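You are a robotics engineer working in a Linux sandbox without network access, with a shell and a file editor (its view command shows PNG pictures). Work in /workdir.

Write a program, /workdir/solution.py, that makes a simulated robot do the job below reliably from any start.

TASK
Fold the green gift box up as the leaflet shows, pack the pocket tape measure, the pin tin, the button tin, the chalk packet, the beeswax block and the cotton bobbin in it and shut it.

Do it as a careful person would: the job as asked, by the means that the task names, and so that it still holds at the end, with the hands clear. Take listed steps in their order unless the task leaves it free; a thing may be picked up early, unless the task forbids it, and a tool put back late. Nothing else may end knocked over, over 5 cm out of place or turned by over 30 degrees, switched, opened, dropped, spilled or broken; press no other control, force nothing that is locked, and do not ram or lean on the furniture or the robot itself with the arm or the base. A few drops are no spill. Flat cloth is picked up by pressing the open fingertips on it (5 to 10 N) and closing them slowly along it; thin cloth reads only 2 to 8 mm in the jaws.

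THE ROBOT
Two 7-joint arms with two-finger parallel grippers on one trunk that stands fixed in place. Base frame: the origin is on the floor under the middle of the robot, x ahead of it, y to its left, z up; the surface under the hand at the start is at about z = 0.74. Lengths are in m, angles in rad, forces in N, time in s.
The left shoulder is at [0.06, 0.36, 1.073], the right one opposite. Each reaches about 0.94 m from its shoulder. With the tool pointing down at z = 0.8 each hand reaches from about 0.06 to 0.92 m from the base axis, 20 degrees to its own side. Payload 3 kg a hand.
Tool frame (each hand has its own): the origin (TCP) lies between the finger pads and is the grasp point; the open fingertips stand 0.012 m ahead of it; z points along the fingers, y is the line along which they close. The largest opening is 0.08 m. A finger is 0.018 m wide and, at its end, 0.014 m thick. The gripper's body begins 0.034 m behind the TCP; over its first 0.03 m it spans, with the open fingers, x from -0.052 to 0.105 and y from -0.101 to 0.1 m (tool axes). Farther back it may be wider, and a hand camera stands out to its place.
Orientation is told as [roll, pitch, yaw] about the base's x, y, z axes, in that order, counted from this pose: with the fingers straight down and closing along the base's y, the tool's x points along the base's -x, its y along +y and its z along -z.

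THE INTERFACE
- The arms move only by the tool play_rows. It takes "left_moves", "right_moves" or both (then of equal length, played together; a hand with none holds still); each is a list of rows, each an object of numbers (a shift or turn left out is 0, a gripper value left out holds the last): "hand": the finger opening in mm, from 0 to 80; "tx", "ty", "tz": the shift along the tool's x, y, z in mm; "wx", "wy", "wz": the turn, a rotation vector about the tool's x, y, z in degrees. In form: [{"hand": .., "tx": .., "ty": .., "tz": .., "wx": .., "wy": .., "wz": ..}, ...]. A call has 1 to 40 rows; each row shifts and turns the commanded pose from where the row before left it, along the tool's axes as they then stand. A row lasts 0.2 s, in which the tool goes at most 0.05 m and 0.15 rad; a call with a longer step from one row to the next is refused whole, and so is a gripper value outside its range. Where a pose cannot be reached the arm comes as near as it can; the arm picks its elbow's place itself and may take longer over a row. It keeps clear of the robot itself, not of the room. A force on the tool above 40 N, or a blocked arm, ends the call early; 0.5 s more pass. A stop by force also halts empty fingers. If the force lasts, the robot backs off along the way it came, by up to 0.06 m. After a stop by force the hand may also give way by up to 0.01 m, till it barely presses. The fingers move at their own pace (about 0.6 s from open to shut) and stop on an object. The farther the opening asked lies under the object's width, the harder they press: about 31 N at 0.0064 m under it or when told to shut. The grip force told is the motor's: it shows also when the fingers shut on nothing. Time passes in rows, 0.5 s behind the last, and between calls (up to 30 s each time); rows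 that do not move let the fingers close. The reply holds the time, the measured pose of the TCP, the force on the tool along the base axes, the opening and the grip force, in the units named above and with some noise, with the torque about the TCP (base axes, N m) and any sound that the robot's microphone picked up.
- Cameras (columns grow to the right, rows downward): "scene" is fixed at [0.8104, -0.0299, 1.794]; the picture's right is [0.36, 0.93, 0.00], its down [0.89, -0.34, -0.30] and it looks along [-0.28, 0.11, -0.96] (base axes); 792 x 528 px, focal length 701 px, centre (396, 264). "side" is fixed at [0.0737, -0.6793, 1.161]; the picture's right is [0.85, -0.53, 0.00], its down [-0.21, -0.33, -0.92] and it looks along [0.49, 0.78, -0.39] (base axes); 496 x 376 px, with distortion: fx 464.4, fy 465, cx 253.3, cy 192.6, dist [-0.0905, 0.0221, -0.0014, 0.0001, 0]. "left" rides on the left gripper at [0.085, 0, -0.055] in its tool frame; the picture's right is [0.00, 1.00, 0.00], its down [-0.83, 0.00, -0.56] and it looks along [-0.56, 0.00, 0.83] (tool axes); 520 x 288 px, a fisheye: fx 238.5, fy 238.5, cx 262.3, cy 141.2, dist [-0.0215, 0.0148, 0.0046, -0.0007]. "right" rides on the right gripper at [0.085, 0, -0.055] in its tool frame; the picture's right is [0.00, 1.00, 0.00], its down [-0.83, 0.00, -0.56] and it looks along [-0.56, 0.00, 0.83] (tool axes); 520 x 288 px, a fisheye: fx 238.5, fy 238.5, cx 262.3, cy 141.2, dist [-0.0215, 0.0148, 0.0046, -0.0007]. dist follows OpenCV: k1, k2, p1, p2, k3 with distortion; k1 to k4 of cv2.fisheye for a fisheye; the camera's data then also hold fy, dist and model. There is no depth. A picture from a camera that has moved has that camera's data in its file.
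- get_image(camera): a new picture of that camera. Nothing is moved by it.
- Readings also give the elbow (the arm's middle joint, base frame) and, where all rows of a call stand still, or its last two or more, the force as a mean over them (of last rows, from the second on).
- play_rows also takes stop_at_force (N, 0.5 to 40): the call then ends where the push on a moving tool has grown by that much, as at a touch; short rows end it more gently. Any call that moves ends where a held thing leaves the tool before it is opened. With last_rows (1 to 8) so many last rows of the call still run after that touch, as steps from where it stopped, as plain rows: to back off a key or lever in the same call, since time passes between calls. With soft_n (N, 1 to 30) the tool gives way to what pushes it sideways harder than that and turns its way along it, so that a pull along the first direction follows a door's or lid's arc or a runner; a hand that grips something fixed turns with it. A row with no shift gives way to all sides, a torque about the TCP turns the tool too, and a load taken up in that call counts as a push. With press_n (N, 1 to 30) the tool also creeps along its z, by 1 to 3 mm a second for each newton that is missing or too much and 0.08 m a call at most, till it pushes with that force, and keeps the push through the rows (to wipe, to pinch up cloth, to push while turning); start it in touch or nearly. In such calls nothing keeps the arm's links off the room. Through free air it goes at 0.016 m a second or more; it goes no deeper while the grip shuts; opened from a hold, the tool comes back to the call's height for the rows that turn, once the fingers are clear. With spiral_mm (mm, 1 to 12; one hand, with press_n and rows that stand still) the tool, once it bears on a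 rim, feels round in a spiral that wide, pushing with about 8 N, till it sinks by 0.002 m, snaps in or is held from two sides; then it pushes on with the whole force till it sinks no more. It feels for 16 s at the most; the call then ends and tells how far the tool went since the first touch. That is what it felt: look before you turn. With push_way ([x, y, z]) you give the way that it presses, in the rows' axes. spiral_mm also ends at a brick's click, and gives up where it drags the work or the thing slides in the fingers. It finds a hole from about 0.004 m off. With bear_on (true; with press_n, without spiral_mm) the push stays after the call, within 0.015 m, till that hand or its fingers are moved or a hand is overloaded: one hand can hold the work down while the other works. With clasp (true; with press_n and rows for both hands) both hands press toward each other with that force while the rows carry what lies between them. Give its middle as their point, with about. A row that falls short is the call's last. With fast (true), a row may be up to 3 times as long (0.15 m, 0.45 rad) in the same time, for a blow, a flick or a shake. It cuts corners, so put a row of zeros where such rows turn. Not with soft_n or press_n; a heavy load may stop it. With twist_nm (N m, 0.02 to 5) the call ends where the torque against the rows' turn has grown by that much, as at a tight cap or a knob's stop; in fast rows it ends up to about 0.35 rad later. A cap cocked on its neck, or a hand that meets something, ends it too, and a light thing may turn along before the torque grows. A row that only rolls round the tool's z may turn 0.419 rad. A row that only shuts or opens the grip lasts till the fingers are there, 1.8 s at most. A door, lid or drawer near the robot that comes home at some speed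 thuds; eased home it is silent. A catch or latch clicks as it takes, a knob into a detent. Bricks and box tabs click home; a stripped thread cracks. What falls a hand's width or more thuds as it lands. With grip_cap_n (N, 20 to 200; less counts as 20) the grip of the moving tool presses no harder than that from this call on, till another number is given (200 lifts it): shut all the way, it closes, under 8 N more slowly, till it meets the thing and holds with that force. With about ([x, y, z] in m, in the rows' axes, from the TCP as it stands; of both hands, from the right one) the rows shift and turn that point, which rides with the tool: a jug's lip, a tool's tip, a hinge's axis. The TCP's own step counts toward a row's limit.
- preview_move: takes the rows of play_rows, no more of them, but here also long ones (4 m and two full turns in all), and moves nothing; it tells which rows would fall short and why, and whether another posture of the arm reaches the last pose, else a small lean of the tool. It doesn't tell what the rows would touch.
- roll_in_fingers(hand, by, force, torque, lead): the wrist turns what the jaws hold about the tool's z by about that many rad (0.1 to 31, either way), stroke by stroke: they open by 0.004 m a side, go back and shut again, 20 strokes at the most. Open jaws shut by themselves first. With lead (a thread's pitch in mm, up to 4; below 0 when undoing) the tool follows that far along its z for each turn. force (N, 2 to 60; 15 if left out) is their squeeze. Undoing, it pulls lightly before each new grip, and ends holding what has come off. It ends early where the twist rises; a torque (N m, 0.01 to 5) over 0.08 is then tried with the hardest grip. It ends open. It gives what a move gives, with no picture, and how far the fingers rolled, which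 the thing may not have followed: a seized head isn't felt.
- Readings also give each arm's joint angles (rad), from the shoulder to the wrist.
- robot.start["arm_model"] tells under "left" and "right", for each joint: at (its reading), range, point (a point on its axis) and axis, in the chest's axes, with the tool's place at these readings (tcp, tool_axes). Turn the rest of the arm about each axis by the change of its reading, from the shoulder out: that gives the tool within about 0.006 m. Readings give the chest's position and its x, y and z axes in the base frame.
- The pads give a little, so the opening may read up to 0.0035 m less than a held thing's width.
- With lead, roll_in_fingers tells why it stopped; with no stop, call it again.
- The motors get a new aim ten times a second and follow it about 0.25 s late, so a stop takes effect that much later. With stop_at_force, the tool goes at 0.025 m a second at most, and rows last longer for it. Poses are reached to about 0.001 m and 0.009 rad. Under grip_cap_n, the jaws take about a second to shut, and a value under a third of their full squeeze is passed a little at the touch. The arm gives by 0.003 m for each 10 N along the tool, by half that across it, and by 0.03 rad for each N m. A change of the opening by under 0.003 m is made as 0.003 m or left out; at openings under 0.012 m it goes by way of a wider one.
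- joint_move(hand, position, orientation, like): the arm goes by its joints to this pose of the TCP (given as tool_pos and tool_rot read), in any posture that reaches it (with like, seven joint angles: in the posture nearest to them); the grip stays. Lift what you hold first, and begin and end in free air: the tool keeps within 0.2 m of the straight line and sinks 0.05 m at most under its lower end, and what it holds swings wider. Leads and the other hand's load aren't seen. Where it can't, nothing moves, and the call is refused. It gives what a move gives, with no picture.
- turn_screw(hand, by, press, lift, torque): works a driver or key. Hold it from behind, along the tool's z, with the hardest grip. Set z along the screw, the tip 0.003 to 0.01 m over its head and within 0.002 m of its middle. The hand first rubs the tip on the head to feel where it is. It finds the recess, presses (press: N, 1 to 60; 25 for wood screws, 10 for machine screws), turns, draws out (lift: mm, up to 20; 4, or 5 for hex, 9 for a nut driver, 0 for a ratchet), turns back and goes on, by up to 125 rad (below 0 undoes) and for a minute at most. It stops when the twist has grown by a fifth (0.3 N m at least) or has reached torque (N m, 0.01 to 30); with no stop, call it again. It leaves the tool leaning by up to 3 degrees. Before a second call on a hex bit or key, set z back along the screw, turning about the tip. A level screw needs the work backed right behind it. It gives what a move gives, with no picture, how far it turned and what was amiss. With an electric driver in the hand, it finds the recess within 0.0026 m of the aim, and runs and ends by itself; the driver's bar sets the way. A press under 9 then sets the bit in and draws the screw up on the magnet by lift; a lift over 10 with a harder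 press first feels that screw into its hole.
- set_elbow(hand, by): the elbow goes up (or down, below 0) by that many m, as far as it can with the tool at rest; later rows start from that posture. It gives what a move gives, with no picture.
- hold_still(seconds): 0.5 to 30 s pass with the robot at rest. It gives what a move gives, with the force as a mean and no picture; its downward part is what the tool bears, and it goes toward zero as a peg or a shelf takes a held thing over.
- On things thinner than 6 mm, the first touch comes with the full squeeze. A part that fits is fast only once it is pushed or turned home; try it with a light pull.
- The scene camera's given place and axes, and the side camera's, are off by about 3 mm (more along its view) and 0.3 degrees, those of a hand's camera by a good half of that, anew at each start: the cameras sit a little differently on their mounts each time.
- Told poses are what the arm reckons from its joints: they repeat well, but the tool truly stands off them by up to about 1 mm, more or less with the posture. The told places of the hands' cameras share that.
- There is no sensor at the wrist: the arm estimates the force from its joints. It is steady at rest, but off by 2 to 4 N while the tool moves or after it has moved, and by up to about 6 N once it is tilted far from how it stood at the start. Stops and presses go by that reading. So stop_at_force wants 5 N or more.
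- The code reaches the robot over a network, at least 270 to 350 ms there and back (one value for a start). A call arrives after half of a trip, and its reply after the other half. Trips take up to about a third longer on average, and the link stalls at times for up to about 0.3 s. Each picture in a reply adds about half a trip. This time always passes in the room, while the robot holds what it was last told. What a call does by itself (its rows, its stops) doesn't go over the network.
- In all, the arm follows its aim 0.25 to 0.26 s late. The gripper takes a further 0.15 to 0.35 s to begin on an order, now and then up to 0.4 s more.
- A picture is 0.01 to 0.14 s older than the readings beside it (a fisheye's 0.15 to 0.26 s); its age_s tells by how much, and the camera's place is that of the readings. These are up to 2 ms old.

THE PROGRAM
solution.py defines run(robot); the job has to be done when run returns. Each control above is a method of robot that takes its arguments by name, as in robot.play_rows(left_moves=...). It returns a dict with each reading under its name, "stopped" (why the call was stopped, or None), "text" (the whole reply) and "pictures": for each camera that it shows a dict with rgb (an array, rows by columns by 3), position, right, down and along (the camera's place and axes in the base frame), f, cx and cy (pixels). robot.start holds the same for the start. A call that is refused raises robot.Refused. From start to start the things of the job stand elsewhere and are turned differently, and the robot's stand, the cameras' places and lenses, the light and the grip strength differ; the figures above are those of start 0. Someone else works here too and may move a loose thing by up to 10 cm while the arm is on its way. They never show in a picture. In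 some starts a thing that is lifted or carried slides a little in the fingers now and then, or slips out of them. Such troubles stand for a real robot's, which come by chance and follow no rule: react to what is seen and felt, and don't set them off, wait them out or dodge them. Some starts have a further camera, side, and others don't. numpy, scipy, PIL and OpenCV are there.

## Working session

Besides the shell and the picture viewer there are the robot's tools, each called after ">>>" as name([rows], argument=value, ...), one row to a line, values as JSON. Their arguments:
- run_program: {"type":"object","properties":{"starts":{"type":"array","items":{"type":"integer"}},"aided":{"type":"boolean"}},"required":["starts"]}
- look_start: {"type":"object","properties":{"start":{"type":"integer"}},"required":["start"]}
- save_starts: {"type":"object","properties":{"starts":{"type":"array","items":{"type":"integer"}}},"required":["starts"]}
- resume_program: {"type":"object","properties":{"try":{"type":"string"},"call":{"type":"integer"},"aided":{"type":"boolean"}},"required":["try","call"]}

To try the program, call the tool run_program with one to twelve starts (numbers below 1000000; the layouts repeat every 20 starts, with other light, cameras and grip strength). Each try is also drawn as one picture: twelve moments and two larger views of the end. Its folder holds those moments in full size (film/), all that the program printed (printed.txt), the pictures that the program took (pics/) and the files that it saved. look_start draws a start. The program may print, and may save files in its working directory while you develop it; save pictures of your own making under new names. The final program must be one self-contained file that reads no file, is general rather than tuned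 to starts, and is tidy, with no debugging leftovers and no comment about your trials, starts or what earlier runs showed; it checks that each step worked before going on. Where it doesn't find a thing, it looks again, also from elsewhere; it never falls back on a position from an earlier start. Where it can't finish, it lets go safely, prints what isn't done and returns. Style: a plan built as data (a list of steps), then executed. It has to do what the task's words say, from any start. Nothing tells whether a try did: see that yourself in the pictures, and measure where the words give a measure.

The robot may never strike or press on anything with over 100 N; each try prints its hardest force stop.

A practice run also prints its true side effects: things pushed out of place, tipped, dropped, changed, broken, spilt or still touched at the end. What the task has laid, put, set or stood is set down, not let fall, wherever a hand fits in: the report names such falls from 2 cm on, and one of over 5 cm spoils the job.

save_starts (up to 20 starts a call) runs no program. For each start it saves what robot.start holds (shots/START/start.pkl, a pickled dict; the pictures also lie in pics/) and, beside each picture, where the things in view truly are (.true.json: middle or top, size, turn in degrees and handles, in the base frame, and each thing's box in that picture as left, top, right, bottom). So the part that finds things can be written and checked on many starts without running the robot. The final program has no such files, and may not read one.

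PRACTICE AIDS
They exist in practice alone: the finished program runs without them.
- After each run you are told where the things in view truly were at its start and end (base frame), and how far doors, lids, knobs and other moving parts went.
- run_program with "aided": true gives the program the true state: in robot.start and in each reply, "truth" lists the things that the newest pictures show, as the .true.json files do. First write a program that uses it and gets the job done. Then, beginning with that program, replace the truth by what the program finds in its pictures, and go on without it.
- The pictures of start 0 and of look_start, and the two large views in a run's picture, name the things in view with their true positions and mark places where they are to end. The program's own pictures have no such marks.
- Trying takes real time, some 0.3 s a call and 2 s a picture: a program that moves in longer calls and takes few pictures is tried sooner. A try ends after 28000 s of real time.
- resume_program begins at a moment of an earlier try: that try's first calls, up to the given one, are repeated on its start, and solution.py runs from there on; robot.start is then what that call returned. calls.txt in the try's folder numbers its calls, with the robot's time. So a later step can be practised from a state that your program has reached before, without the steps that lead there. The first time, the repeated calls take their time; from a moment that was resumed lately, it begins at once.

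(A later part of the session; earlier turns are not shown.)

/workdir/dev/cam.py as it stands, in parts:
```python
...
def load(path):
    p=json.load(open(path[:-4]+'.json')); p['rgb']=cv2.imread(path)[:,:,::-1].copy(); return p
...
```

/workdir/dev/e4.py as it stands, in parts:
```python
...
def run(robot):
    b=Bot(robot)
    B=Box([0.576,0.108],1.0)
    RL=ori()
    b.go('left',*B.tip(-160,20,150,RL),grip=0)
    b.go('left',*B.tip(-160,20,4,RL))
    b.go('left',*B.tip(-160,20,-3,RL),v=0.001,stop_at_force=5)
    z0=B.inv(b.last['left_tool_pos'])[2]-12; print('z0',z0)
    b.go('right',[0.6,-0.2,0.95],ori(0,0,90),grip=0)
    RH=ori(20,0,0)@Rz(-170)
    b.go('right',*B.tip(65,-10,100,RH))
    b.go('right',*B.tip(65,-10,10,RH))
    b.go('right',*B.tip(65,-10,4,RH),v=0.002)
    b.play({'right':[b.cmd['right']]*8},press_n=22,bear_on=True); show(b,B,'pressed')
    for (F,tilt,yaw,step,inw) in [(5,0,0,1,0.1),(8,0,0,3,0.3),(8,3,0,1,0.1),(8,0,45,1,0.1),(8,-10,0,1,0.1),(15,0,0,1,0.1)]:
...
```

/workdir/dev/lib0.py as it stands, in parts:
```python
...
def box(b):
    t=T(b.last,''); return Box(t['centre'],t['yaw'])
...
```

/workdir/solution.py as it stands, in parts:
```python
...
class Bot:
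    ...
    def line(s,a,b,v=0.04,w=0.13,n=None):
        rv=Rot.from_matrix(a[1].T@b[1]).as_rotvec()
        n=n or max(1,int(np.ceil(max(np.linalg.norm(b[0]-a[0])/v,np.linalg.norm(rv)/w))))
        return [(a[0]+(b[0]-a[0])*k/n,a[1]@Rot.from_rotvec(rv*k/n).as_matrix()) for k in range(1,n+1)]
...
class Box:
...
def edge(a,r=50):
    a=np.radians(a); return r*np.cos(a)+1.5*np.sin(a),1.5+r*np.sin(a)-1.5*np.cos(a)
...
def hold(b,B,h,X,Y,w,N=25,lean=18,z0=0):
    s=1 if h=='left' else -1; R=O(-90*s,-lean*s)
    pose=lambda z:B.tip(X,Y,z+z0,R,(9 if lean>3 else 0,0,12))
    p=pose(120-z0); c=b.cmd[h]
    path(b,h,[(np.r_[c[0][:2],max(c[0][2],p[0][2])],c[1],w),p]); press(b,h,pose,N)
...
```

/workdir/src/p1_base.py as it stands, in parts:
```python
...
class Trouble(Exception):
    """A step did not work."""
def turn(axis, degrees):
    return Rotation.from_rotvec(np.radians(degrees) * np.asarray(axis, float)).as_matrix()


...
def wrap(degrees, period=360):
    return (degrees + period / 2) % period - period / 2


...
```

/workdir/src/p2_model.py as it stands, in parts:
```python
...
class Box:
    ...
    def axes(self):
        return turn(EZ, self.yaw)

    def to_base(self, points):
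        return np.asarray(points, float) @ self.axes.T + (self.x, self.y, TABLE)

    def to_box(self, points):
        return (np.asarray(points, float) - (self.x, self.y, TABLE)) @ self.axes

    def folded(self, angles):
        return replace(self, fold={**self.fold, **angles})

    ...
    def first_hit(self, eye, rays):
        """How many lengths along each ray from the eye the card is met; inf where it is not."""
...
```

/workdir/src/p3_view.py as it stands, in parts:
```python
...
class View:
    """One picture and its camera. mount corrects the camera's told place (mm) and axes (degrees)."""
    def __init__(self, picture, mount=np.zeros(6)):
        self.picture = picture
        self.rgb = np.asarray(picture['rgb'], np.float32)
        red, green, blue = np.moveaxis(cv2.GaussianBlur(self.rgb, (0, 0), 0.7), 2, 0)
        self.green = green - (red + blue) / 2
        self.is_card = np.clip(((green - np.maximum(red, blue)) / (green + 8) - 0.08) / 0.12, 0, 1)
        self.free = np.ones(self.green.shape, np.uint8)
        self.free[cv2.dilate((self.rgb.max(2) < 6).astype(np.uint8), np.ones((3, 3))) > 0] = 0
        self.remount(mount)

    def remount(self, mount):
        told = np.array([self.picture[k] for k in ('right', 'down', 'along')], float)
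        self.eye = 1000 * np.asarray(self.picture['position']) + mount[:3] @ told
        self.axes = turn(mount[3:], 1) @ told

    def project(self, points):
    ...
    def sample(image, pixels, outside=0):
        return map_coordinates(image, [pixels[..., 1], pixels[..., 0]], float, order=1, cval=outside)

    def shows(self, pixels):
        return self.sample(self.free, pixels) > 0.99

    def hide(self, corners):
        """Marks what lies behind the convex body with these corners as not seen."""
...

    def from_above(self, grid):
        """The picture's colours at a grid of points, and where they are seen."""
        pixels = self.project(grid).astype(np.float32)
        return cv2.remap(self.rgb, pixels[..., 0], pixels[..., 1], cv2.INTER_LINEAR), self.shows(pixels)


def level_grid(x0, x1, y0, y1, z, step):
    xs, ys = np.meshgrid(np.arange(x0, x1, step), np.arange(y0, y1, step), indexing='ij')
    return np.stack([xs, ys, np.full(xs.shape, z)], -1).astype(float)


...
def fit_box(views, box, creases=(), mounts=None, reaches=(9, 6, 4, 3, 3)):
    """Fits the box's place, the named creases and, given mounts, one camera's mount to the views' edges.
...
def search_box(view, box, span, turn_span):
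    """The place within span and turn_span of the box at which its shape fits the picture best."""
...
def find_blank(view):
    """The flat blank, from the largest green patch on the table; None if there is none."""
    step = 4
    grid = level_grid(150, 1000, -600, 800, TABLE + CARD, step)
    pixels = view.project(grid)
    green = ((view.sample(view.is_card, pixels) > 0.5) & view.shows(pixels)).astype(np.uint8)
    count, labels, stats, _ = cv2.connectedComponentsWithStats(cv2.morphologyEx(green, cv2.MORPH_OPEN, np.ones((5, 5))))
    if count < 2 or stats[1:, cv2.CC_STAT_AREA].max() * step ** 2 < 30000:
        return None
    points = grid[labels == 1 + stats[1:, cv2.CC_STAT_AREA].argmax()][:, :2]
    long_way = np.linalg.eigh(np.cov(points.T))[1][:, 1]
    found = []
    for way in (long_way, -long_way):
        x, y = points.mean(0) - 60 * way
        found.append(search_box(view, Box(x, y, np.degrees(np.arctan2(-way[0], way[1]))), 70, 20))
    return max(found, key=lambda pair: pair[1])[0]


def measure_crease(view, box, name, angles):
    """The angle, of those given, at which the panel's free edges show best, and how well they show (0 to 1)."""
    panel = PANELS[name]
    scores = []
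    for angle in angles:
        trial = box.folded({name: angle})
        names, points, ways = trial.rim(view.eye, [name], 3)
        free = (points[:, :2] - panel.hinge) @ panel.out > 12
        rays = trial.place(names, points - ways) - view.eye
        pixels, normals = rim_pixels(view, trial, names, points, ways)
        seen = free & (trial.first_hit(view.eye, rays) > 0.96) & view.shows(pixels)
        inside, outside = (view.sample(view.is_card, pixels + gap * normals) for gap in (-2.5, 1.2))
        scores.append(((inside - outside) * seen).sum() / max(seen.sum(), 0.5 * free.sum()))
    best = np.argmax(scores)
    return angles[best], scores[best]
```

```bash
cd /workdir; python - <<'E'
s=open('src/p3_view.py').read()
old=s[s.index("        self.rgb = np.asarray"):s.index("        self.remount(mount)\n")]
new='''        rgb = cv2.GaussianBlur(np.asarray(picture['rgb'], np.float32), (0, 0), 0.7)
        grey = (np.ptp(rgb, axis=2) < 0.25 * rgb.max(2)) & (rgb.max(2) > 60)
        table = np.median(rgb[grey], 0) if grey.sum() > 1000 else np.float32(128)
        red, green, blue = np.moveaxis(rgb * 128 / table, 2, 0)
        self.hsv = cv2.cvtColor(rgb / table, cv2.COLOR_RGB2HSV)
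        self.green = green - (red + blue) / 2
        self.is_card = np.clip(((green - np.maximum(red, blue)) / (green + 8) - 0.08) / 0.12, 0, 1)
        self.free = 1 - cv2.dilate((rgb.max(2) < 6).astype(np.uint8), np.ones((5, 5)))
'''
s=s.replace(old,new)
old=s[s.index("    def from_above"):s.index("def level_grid")]
new='''    def coloured(self, hue, spread, saturation):
        return (abs(wrap(self.hsv[..., 0] - hue)) < spread) & (self.hsv[..., 1] > saturation)

    def marks(self, mask, points):
        """Which of the points show in the picture within the mask."""
        return self.sample(np.float32(mask) * self.free, self.project(points)) > 0.5


'''
s=s.replace(old,new)
s=s.replace('''    pixels = view.project(grid)
    green = ((view.sample(view.is_card, pixels) > 0.5) & view.shows(pixels)).astype(np.uint8)
''','''    green = np.uint8(view.marks(view.is_card, grid))
''')
open('src/p3_view.py','w').write(s)
E
cat > src/p4_things.py <<'E'


# ---------------------------------------------------------------- finding the things, the table's edge and the leaflet

@dataclass
class Thing:
    name: str
    size: tuple         # length, width and height; a round thing is as long as wide
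    colour: tuple       # hue, its spread and the least saturation; None for white
    goal: tuple         # its place in the box
    grip: float         # the hand's heading in the box as it sets the thing down
    nudge: float = 0    # the last stretch toward a side wall, which is pushed: the open hand doesn't fit there

    @property
    def round(self):
        return self.size[0] == self.size[1]

    @property
    def radius(self):
        return self.size[0] / 2 if self.round else np.hypot(*self.size[:2]) / 2


THINGS = [
    Thing('pocket tape measure', (50, 50, 18), None, (-53, -31), 90, -18),
    Thing('pin tin', (56, 38, 17), (226, 15, 0.42), (-59, 35), 90, -18),
    Thing('button tin', (45, 45, 18), (-1, 11, 0.5), (55, -33), 90, 18),
    Thing('chalk packet', (52, 40, 16), (319, 24, 0.2), (58, 36), 90, 18),
    Thing('beeswax block', (44, 30, 18), (44, 10, 0.66), (-1, 40), 90),
    Thing('cotton bobbin', (36, 36, 19), (264, 16, 0.4), (2, -22), 0),
]


@dataclass
class Sighting:
    middle: np.ndarray
    yaw: float          # of the long side
    misfit: float       # how far its size is from the thing's


def find_thing(view, thing, near=(600, -100), span=480, floor=TABLE):
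    """The thing, lying flat at that height within span of a place; None if it doesn't show whole."""
    length, width, height = thing.size
    step = 1.5 if span > 200 else 0.75
    grid = level_grid(near[0] - span, near[0] + span, near[1] - span, near[1] + span, floor + height, step)
    pixels = view.project(grid)
    if thing.colour:
        mask = view.coloured(*thing.colour)
    else:
        around = cv2.medianBlur(np.uint8(np.clip(80 * view.hsv[..., 2], 0, 255)), 151) / 80
        mask = (view.hsv[..., 1] < 0.25) & (view.hsv[..., 2] > 1.3 * np.maximum(around, 0.7))
    patches = np.uint8(view.sample(np.float32(mask), pixels) > 0.5)
    patches = cv2.morphologyEx(cv2.morphologyEx(patches, cv2.MORPH_CLOSE, np.ones((3, 3))), cv2.MORPH_OPEN, np.ones((3, 3)))
    hidden = cv2.dilate(np.uint8(~view.shows(pixels)), np.ones((3, 3)), borderType=cv2.BORDER_CONSTANT, borderValue=1)
    found = []
    for contour in cv2.findContours(patches, cv2.RETR_EXTERNAL, cv2.CHAIN_APPROX_NONE)[0]:
        columns, rows = contour[:, 0].T
        if cv2.contourArea(contour) * step ** 2 < 0.4 * length * width or hidden[rows, columns].any():
            continue
        # The patch holds the thing's top and its sides. Its footprint is where the patch, cast on the height of
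        # the top, overlaps the patch cast on the height of the lowest coloured part.
        top = cv2.convexHull(np.float32(grid[rows, columns, :2]))
        depth = height if thing.colour else height / 2
        foot = np.float32(top + (top - view.eye[:2]) * depth / (view.eye[2] - floor - height))
        area, footprint = cv2.intersectConvexConvex(top, foot)
        if area < 0.4 * length * width:
            continue
        middle, sides, yaw = cv2.minAreaRect(footprint)
        filled = area / np.prod(sides) / (np.pi / 4 if thing.round else 0.95)
        misfit = np.hypot(max(sides) / length - 1, min(sides) / width - 1) + abs(filled - 1)
        found.append(Sighting(np.array(middle), wrap(yaw + 90 * (sides[1] > sides[0]), 180), misfit))
    best = min(found, key=lambda sighting: sighting.misfit, default=None)
    return best if best and best.misfit < 0.5 else None


def find_table_edge(views, box):
    """Points of the table's near edge, where its wooden rim begins."""
    grid = level_grid(120, box.x, -250, 600, TABLE, 3)
    points = []
    for view in views:
        wood = cv2.erode(np.uint8(view.marks(view.coloured(27, 9, 0.3), grid)), np.ones((3, 5)))
        columns = np.flatnonzero(wood.any(0))
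        points += list(grid[len(grid) - 1 - wood[::-1].argmax(0)[columns], columns, :2] - (10, 0))
    return np.array(points).reshape(-1, 2)


def find_leaflet(view, box):
    """Points under the leaflet's green drawings."""
    grid = level_grid(box.x, 1100, -300, 800, TABLE + 12, 5)
    points = grid[cv2.erode(np.uint8(view.marks(view.is_card, grid)), np.ones((2, 2))) > 0]
    for shift in (-15 * EX, 0 * EX, 15 * EY, -15 * EY):
        points = points[np.isinf(box.first_hit(view.eye, points + shift - view.eye))]
    return points[:, :2]
E
cat > tmp/t3.py <<'E'
import sys,json,pickle,time
exec(''.join(open(f'src/{f}.py').read() for f in('p1_base','p2_model','p3_view','p4_things')))
for s in range(20):
  st=pickle.load(open(f'shots/{s}/start.pkl','rb')); t=json.load(open(f'shots/{s}/pics/000_scene.true.json')); t=t if isinstance(t,list) else t.get('things',t)
  for cam in ('right','scene'):
    v=View(st['pictures'][cam]); o=[]; t0=time.time()
    for th in THINGS:
        x=next(q for q in t if q['name']==th.name); c=np.array(x['centre'])*1000; f=find_thing(v,th)
        o.append('-' if f is None else f"{np.hypot(*(f.middle-c[:2])):.0f}/{0 if th.round else wrap(f.yaw-x['yaw'],180):.0f}/{f.misfit*100:.0f}")
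    print(s,cam[0],*[f'{a:10}' for a in o],end=' | ' if cam=='right' else f'{time.time()-t0:.1f}s\n')
E
python tmp/t3.py
```

```text
0 r 481/0/42   3/-0/5     -          1/-0/6     4/-3/26    -          | 0 s 5/0/24     3/0/8      4/0/17     3/-1/5     2/-3/12    -         0.2s
1 r -          -          -          2/-1/14    3/1/22     -          | 1 s 5/0/20     6/0/8      4/0/16     3/3/19     6/5/21     -         0.2s
2 r 4/0/24     -          1/0/17     2/1/5      4/-2/31    -          | 2 s 11/0/50    7/1/5      -          13/1/27    9/-2/13    -         0.2s
3 r -          -          -          4/-1/9     4/1/23     -          | 3 s 9/0/17     10/0/5     11/0/13    10/-0/16   11/1/11    -         0.2s
4 r 1/0/18     2/-1/9     0/0/23     1/1/4      1/-2/9     -          | 4 s 8/0/23     8/0/8      8/0/24     7/-0/15    8/-0/22    -         0.2s
5 r 0/0/23     0/-1/3     1/0/16     -          1/-4/34    -          | 5 s 8/0/20     7/-1/5     4/0/15     4/-2/8     5/-0/12    -         0.2s
6 r 1/0/23     -          1/0/15     1/1/8      2/-1/15    -          | 6 s 3/0/25     3/0/10     2/0/11     3/0/26     3/3/20     -         0.2s
7 r 1/0/17     4/4/14     4/0/15     6/-1/11    7/-1/38    -          | 7 s 10/0/13    12/-1/7    12/0/17    9/-5/19    11/-1/12   -         0.2s
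8 r 2/0/20     -          4/0/12     4/-1/11    4/-0/25    -          | 8 s 5/0/13     3/-1/4     4/0/8      4/2/10     3/-0/14    -         0.2s
9 r 2/0/27     3/1/6      3/0/20     -          3/1/18     -          | 9 s 8/0/16     8/2/24     9/0/21     10/-4/19   7/4/32     -         0.2s
10 r 414/0/36   3/-0/3     5/0/16     5/-1/6     3/4/16     -          | 10 s 11/0/11    11/1/5     9/0/14     9/-9/35    12/-2/20   -         0.2s
11 r 2/0/16     2/0/8      1/0/16     2/3/4      3/-3/36    -          | 11 s 9/0/42     2/0/2      -          1/3/8      2/0/17     -         0.2s
12 r 2/0/11     4/-1/6     3/0/24     -          2/-2/14    -          | 12 s -          9/-2/8     7/0/9      8/0/14     8/-1/15    10/0/48   0.2s
13 r 5/0/22     7/2/11     5/0/26     7/-1/14    8/-5/43    -          | 13 s 7/0/23     8/-2/7     6/0/20     7/1/19     8/-2/25    -         0.2s
14 r -          -          -          -          4/0/10     -          | 14 s 7/0/22     7/2/3      7/0/8      8/2/11     8/-1/11    -         0.2s
15 r 2/0/17     2/-1/5     1/0/14     -          1/-1/20    -          | 15 s 5/0/25     5/-0/6     5/0/17     5/-2/4     6/-1/16    -         0.2s
16 r -          -          -          3/-0/11    2/2/16     -          | 16 s 3/0/8      5/0/3      4/0/13     6/1/12     5/-1/19    -         0.2s
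17 r 0/0/19     1/0/7      -          1/1/10     1/-4/32    -          | 17 s 128/0/37   9/-0/5     9/0/16     8/1/15     9/2/15     -         0.2s
18 r -          3/-1/6     4/0/12     4/0/5      3/2/18     -          | 18 s 10/0/27    7/1/4      5/0/14     7/-2/18    7/-0/14    -         0.2s
19 r 2/0/26     -          -          -          2/-0/16    -          | 19 s -          6/0/4      6/0/10     -          -          -         0.2s
```

```bash
cd /workdir; python - <<'E'
s=open('src/p4_things.py').read()
s=s.replace("""the open hand doesn't fit there
""","""the open hand doesn't fit there
    rim: float = 0      # the width of a rim of another colour
""")
s=s.replace("(2, -22), 0),","(2, -22), 0, rim=4),")
s=s.replace("    length, width, height = thing.size\n","    length, width, height = np.subtract(thing.size, (2 * thing.rim, 2 * thing.rim, 0))\n")
s=s.replace("depth = height if thing.colour else height / 2","depth = height if thing.colour and not thing.rim else height / 2")
s=s.replace("""        filled = area / np.prod(sides) / (np.pi / 4 if thing.round else 0.95)
""","""        sides = np.add(sides, step)
        filled = area / np.prod(sides) / (0.75 if thing.round else 0.88)
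""")
open('src/p4_things.py','w').write(s)
E
sed -i 's/{f.misfit\*100:.0f}/{f.misfit*100:.0f}/' tmp/t3.py; python tmp/t3.py | cut -c1-150 | awk 'NR%2==1'
```

```text
0 r 481/0/36   3/-0/2     -          1/-0/12    4/-3/22    8/0/35     | 0 s 5/0/18     3/0/5      4/0/10     3/-1/9     2/-3/8     -         0.2s
2 r 4/0/17     -          1/0/10     2/1/11     4/-2/27    -          | 2 s -          7/1/10     -          13/1/25    9/-2/9     -         0.3s
4 r 1/0/14     2/-1/4     0/0/16     1/1/10     1/-2/4     4/0/31     | 4 s 8/0/17     8/0/5      8/0/16     7/-0/18    8/-0/18    9/0/17    0.3s
6 r 1/0/16     -          1/0/7      1/1/12     2/-1/10    3/0/26     | 6 s 3/0/19     3/0/13     2/0/5      3/0/28     3/3/17     4/0/20    0.3s
8 r 2/0/18     -          4/0/5      4/-1/14    4/-0/21    -          | 8 s 5/0/11     3/-1/9     4/0/3      4/2/15     3/-0/10    4/0/8     0.3s
10 r 414/0/34   3/-0/8     5/0/8      5/-1/10    3/4/12     6/0/24     | 10 s 11/0/9     11/1/6     9/0/8      9/-9/33    12/-2/17   12/0/19   0.3s
12 r 2/0/6      4/-1/7     3/0/16     -          2/-2/9     -          | 12 s -          9/-2/11    7/0/3      8/0/19     8/-1/13    9/0/4     0.3s
14 r -          -          -          -          4/0/5      4/0/21     | 14 s 7/0/16     7/2/5      7/0/3      8/2/13     8/-1/7     9/0/27    0.3s
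16 r -          -          -          3/-0/14    2/2/12     -          | 16 s 3/0/3      5/0/4      4/0/8      6/1/16     5/-1/14    5/0/15    0.3s
18 r -          3/-1/1     4/0/7      4/0/11     3/2/15     5/0/25     | 18 s 10/0/30    7/1/7      5/0/7      7/-2/21    7/-0/15    5/0/21    0.3s
```

```bash
cd /workdir; cat > src/p5_arms.py <<'E'


# ---------------------------------------------------------------- the arms

OTHER = {'left': 'right', 'right': 'left'}
SHOULDER = {'left': np.array([60.0, 360.0]), 'right': np.array([60.0, -360.0])}
DOWN = np.diag([-1.0, 1.0, -1.0])
TIP, FINGER = 12.0, 14.0        # how far the fingertips stand ahead of the TCP, and their thickness


def heading(yaw, about_x=0, about_y=0):
    """The tool's axes: fingers down, turned by yaw, then leant about the x and y axes."""
    return turn(EX, about_x) @ turn(EY, about_y) @ turn(EZ, yaw) @ DOWN


def block(xs, ys, zs):
    return np.array([(x, y, z) for x in xs for y in ys for z in zs], float)


@dataclass
class Pose:
    pos: np.ndarray
    rot: np.ndarray
    opening: float = None       # None leaves the jaws as they are

    def shifted(self, by):
        return Pose(self.pos + by, self.rot)

    def at_height(self, height):
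        return self.shifted((TABLE + height - self.pos[2]) * EZ)

    def line_to(self, end, step, count=None):
        """The poses of the rows that lead to end; the jaws get their order in the first."""
        shift, spin = end.pos - self.pos, Rotation.from_matrix(self.rot.T @ end.rot).as_rotvec(degrees=True)
        count = count or int(np.ceil(max(np.linalg.norm(shift) / step, np.linalg.norm(spin) / min(7.5, 3 * step), 0.5)))
        return [Pose(self.pos + shift * k / count, self.rot @ turn(spin, k / count), end.opening if k == 1 else None)
                for k in range(1, count + 1)]


class Arms:
    def __init__(self, robot):
        self.robot, self.reading = robot, robot.start
        self.aim = {hand: self.pose(hand) for hand in OTHER}
        self.clicks = 0

    def pose(self, hand):
        rot = Rotation.from_euler('xyz', self.reading[f'{hand}_tool_rot']).as_matrix() @ DOWN
        return Pose(1000 * np.array(self.reading[f'{hand}_tool_pos']), rot)

    def opening(self, hand):
        return 1000 * self.reading[f'{hand}_grip_width']

    def force(self, hand):
        return np.array(self.reading[f'{hand}_force'])

    def settle(self, *hands):
        """Takes the hands' measured poses as those from which the next rows start."""
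        for hand in hands:
            self.aim[hand] = self.pose(hand)

    def note(self, reading):
        self.reading = reading
        self.clicks += sum(line.count('click') for line in reading['text'].split('\n') if 'heard' in line)

    def play(self, paths, **options):
        """Plays one pose a row for each hand. Returns whether a touch that was asked for ended it."""
        for first in range(0, max(map(len, paths.values())), 40):
            moves = {f'{hand}_moves': [self.row(hand, pose) for pose in poses[first:first + 40]]
                     for hand, poses in paths.items()}
            self.note(self.robot.play_rows(**moves, **options))
            if self.reading['stopped']:
                self.settle(*OTHER)
                if 'stop_at_force' in options:
                    return True
                raise Trouble(self.reading['stopped'])
            if 'out of reach' in self.reading['text']:
                missed = max(np.linalg.norm(self.pose(hand).pos - self.aim[hand].pos) for hand in paths)
                self.settle(*paths)
                if missed > 8:
                    raise Trouble('a pose is out of reach')
        return False

    def row(self, hand, pose):
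        last, self.aim[hand] = self.aim[hand], pose
        spin = Rotation.from_matrix(last.rot.T @ pose.rot).as_rotvec(degrees=True)
        row = dict(zip(('tx', 'ty', 'tz', 'wx', 'wy', 'wz'), map(float, (*(pose.pos - last.pos) @ last.rot, *spin))))
        return row if pose.opening is None else {**row, 'hand': float(pose.opening)}

    def move(self, hand, poses, step=40, **options):
        """Goes through the poses in straight lines, at most step mm a row."""
        rows = []
        for start, end in zip([self.aim[hand], *poses], poses):
            rows += start.line_to(end, step)
        return self.play({hand: rows}, **options)

    def travel(self, hand, pose, height=150):
        """Goes up, across at that height over the table or higher, and down to the pose."""
        start = self.aim[hand]
        way = [end.at_height(max(height, end.pos[2] - TABLE)) for end in (start, pose)]
        self.move(hand, [way[0], replace(way[1], opening=pose.opening), pose, pose])

    def rise(self, hand, by, step=40):
        self.move(hand, [self.aim[hand].shifted(by * EZ)], step)

    def jaws(self, hand, opening, rows=2, **options):
        self.play({hand: [replace(self.aim[hand], opening=opening)] * rows}, **options)

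    def wait(self, seconds):
        self.note(self.robot.hold_still(seconds=seconds))

    def press(self, hand, poses, force, **options):
        """Presses straight down with that force while the hand goes through the poses."""
        self.play({hand: poses}, press_n=force, push_way=(-self.aim[hand].rot[2]).tolist(), **options)
        self.settle(hand)

    def let_up(self, hand):
        self.settle(hand)
        self.rise(hand, 20, 6)
        self.settle(hand)

    def parts(self, hand):
        """The corners of convex bodies that cover the hand and its forearm."""
        pose, half = self.pose(hand), self.opening(hand) / 2
        bodies = [block((-34, 34), (-104, 104), (-32, -100)), block((-55, 0), (-23, 23), (-42, -90))]
        for s in (1, -1):
            bodies.append(np.vstack([block((-11, 11), (s * (half - 2), s * (half + 17)), (14, -10)),
                                     block((-13, 13), (s * (half - 2), s * (half + 36)), (-34,))]))
        rear = [block((0, 108), (-25, 25), (-42, -100)), block((-60, 60), (-60, 60), (-100, -330))]
        bodies, rear = ([part @ pose.rot.T + pose.pos for part in parts] for parts in (bodies, rear))
        cube = block(*[(-70, 70)] * 3)
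        forearm = np.vstack([cube + pose.pos - 260 * pose.rot[:, 2], cube + 1000 * np.array(self.reading[f'{hand}_elbow'])])
        return bodies, rear + [forearm]
E
cat > src/p6_job.py <<'E'


# ---------------------------------------------------------------- what is known, and how it is kept up to date

@dataclass(frozen=True)
class Hold:
    """One hand's open fingertips bear on the card, so that the other hand can work."""
    hand: str
    spot: tuple
    opening: float
    force: float
    lean: float


FACING = {'left': -90, 'right': 90}         # headings at which each hand's camera looks toward the other hand
PARKED = {'left': (0, 420, 200), 'right': (0, -200, 200)}


class Job:
    def __init__(self, robot):
        self.robot, self.arms = robot, Arms(robot)
        self.mounts = {hand: np.zeros(6) for hand in OTHER}
        self.box = self.holding = None
        self.places = {}            # of the things that are still on the table
        self.edge = self.leaflet = np.zeros((0, 2))

    def pose(self, point, rot, spot=(0, 0, TIP), opening=None):
        """The pose, with axes given in the box frame, that brings a spot of the tool to a point of the box frame."""
        rot = self.box.axes @ rot
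        return Pose(self.box.to_base(point) - rot @ spot, rot, opening)

    def station(self, hand, point, yaw=None):
        self.arms.travel(hand, self.pose(point, heading(FACING[hand] if yaw is None else yaw), (0, 0, 0), 0), point[2])

    def view(self, camera):
        view = View(self.robot.get_image(camera=camera)['pictures'][camera], self.mounts.get(camera, np.zeros(6)))
        for hand in OTHER:
            front, rear = self.arms.parts(hand)
            for part in front + rear * (hand != camera):
                view.hide(part)
        return view

    def look(self, hand, *changed):
        """Measures the box anew through the hand's camera. changed names creases that may stand at any angle."""
        view, box = self.view(hand), self.box
        for wide in (False, True):
            if wide:
                box = search_box(view, self.box, 120, 24)[0]
            for name in changed:
                box = box.folded({name: measure_crease(view, box, name)})
            box, share = fit_box([view], box, [name for name in box.fold if name not in FIXED])
            if share > 0.45:
                self.box = box
                return view
        raise Trouble('the box does not look as it should')

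    def angle(self, name):
        return self.box.fold.get(name, 0)

    def expect(self, angles):
        self.box = self.box.folded(angles)

    def take_hold(self, hold):
        """Changes over to this hold, or to none."""
        if hold == self.holding:
            return
        self.let_go()
        if hold:
            x, y, z = hold.spot
            self.station(OTHER[hold.hand], PARKED[OTHER[hold.hand]])
            self.station(hold.hand, (x, y, 200))
            self.look(hold.hand)
            rot = heading(FACING[hold.hand], hold.lean * np.sign(FACING[hold.hand]))
            pose = self.pose((x, y, z + 4.5), rot, (9 if hold.lean else 0, 0, TIP), hold.opening)
            self.arms.move(hold.hand, [replace(pose.at_height(130), opening=hold.opening), pose])
            self.holding = hold
            self.arms.press(hold.hand, [pose] * 8, hold.force, bear_on=True)
            if abs(self.box.to_box(self.arms.pose(hold.hand).pos - pose.pos + self.box.to_base((0, 0, 0)))[2]) > 9:
                raise Trouble('the card is not where the fingers should bear on it')

    def let_go(self):
        if self.holding:
            hand, self.holding = self.holding.hand, None
            self.arms.let_up(hand)
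            self.arms.rise(hand, 90)

    def clear(self):
        """Takes both hands straight up, away from the work."""
        self.holding = None
        for hand in OTHER:
            self.arms.let_up(hand)
            self.arms.move(hand, [self.arms.aim[hand].at_height(max(220, self.arms.aim[hand].pos[2] - TABLE))])


FIXED = ('wall top', 'inner wall')


def look_from(job, hand, x, y, height, yaw):
    job.arms.travel(hand, Pose(np.array([x, y, TABLE + height]), heading(yaw), 0), height)
    return job.view(hand)


def locate_blank(job):
    for place in (None, (430, 400), (430, 200), (600, 300)):
        view = look_from(job, 'left', *place, 300, -90) if place else job.view('left')
        box = find_blank(view)
        if box:
            box, share = fit_box([view], box)
            if share > 0.6:
                return box
    raise Trouble('the blank is not to be seen')


def locate_things(job, things, views=()):
    """Notes where the things lie, looking from more and more places till all have been seen."""
    views, places = list(views), [(480, -380, 90), (600, -380, 90), (330, -200, 0), (500, -150, 0), (480, -550, 90)]
    while True:
        for thing in things:
            found = [sighting for sighting in (find_thing(view, thing) for view in views) if sighting]
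            job.places[thing.name] = min(found, key=lambda sighting: sighting.misfit, default=None)
        missing = [thing.name for thing in things if not job.places[thing.name] or job.places[thing.name].misfit > 0.3]
        if not missing or not places:
            break
        x, y, yaw = places.pop(0)
        views.append(look_from(job, 'right', x, y, 260, yaw))
    for name in missing:
        if not job.places[name]:
            del job.places[name]
            raise Trouble(f'the {name} is not to be seen')


def survey(job):
    """Finds everything, and learns from several views of the blank how each hand's camera truly sits."""
    job.box = locate_blank(job)
    views = {}
    for hand, spots in (('left', ((0, 200, -90), (-60, 40, 0), (-30, 260, -45))),
                        ('right', ((-40, -130, 45), (-60, -30, 0), (0, -150, 90)))):
        views[hand] = []
        for x, y, yaw in spots:
            x, y, _ = job.box.to_base((x, y, 0))
            views[hand].append(look_from(job, hand, max(x, 400), y, 230, yaw))
        mount = np.zeros(6)
        box, share = fit_box(views[hand], job.box, mounts=mount)
        if share < 0.6:
            raise Trouble('the blank does not look as it should')
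        job.box, job.mounts[hand] = box, mount
        if hand == 'left':
            job.arms.travel(hand, Pose(np.array([430, box.y + 380, TABLE + 230]), heading(-90)))
    job.edge = find_table_edge([views['left'][0], views['right'][-1]], job.box)
    job.leaflet = np.vstack([find_leaflet(view, job.box) for view in views['left'][:2]])
    locate_things(job, THINGS)
E
python - <<'E'
s=open('/workdir/src/p3_view.py').read()
s=s.replace('''def measure_crease(view, box, name, angles):
    """The angle, of those given, at which the panel's free edges show best, and how well they show (0 to 1)."""
    panel = PANELS[name]
''','''def measure_crease(view, box, name):
    """The angle at which the panel's free edges show best."""
    panel, angles = PANELS[name], np.arange(-3, 125, 1.5)
''').replace('''    best = np.argmax(scores)
    return angles[best], scores[best]
''','''    return angles[np.argmax(scores)]
''')
open('/workdir/src/p3_view.py','w').write(s)
E
cat > dev/aid.py <<'E'


# ---- development only
import pickle, time as _time
SHORT = {'near side': 'left side', 'far side': 'right side', 'near front ear': 'left front ear', 'far front ear': 'right front ear',
         'near back ear': 'left back ear', 'far back ear': 'right back ear', 'front wall': 'front wall', 'wall top': 'wall top',
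         'inner wall': 'inner wall', 'back wall': 'back wall', 'lid': 'lid', 'near wing': 'left lid wing', 'far wing': 'right lid wing', 'flap': 'lid flap'}
AB = {'near side': 'ns', 'far side': 'fs', 'near front ear': 'nfe', 'far front ear': 'ffe', 'near back ear': 'nbe', 'far back ear': 'fbe',
      'front wall': 'F', 'wall top': 'T', 'inner wall': 'I', 'back wall': 'B', 'lid': 'L', 'near wing': 'nw', 'far wing': 'fw', 'flap': 'fl'}
LOG, LINES = [], []
def say(*a):
    LINES.append(' '.join(map(str, a))); open('log.txt', 'w').write('\n'.join(LINES) + '\n')
def true_box(truth):
    t = {x['name']: x for x in truth or ()}; b = t.get('green gift box')
    if not b: return None
    box = Box(b['centre'][0] * 1000, b['centre'][1] * 1000, b['yaw'], {k: t['green gift box ' + v]['now'] for k, v in SHORT.items() if 'green gift box ' + v in t})
    if 'lid' in box.fold and 'back wall' not in box.fold:
        p = box.to_box(np.array(t['green gift box lid']['pivot']) * 1000); box.fold['back wall'] = float(np.degrees(np.arctan2(p[2] - 1.5, p[1] - 81.7)))
    return box
class Spy:
    def __init__(s, r): s.r = r; s.start = r.start; s.Refused = getattr(r, 'Refused', RuntimeError); s.truth = r.start.get('truth'); s.n = 0
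    def __getattr__(s, k):
        def call(**kw):
            s.n += 1; o = getattr(s.r, k)(**kw); s.truth = o.get('truth')
            m = [l[:200] for l in o['text'].split('\n') if 'out of reach' in l or 'heard' in l or 'short' in l]
            if o.get('stopped') or m: say('  !', s.n, (o.get('stopped') or '')[:150], *m)
            return o
        return call
_view, _look = Job.view, Job.look
def view(job, cam):
    v = _view(job, cam)
    LOG.append(dict(n=job.robot.n, cam=cam, picture={**v.picture, 'rgb': cv2.imencode('.png', np.asarray(v.picture['rgb']))[1]}, free=np.packbits(v.free), mount=job.mounts.get(cam),
                    prior=job.box and (job.box.x, job.box.y, job.box.yaw, dict(job.box.fold)), truth=job.robot.truth, changed=None))
    return v
def diff(box, t):
    d = t.to_box((box.x, box.y, TABLE))
    return f'd{d[0]:.1f},{d[1]:.1f},{box.yaw - t.yaw:.1f} ' + ' '.join(f"{AB[k]}{box.fold.get(k, 0):.0f}/{a:.0f}" for k, a in t.fold.items() if abs(a) > 3 or abs(box.fold.get(k, 0)) > 3)
def look(job, hand, *changed):
    ok = True
    try: v = _look(job, hand, *changed)
    except Trouble:
        ok = False; v = None
        if not USE_TRUTH: say('  look', job.robot.n, 'FAILED', changed); LOG[-1]['changed'] = changed; raise
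    LOG[-1]['changed'] = changed; t = true_box(job.robot.truth)
    if t:
        say('  look', job.robot.n, hand[0], [AB[c] for c in changed], '' if ok else 'FAILED', diff(job.box, t))
        if USE_TRUTH:
            near = ok and np.hypot(t.x - job.box.x, t.y - job.box.y) < 3
            job.box = (job.box if near else replace(job.box, x=t.x, y=t.y, yaw=t.yaw)).folded({k: a for k, a in t.fold.items() if abs(a) > 3 or k in job.box.fold})
    else: say('  look', job.robot.n, hand[0], f'{job.box.x:.0f},{job.box.y:.0f},{job.box.yaw:.1f}', *[f'{AB[k]}{a:.0f}' for k, a in job.box.fold.items()])
    return v
Job.view, Job.look = view, look
def dump(): pickle.dump(LOG, open('views.pkl', 'wb'))
E
cat > dev/s1.py <<'E'
USE_TRUTH = False
def run(robot):
    job = Job(Spy(robot))
    try:
        survey(job)
        t = true_box(LOG[3]['truth']) or true_box(LOG[0]['truth'])
        e = np.polyfit(job.edge[:, 1], job.edge[:, 0], 1)
        print(diff(job.box, t), np.round(job.mounts['left'], 1), np.round(job.mounts['right'], 1), 'edge', np.percentile(job.edge[:, 0], [10, 50, 90]).round(), 'leaf', job.leaflet[:, 0].min(), len(LOG), [round(s.misfit, 2) for s in job.places.values()], *LINES)
    finally: dump()
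E
cat > mk.sh <<'E'
#!/bin/sh
cd /workdir; cat src/p*.py "$@" > solution.py; python -m py_compile solution.py
E
chmod +x mk.sh; ./mk.sh dev/aid.py dev/s1.py
```

```text
(no output)
```

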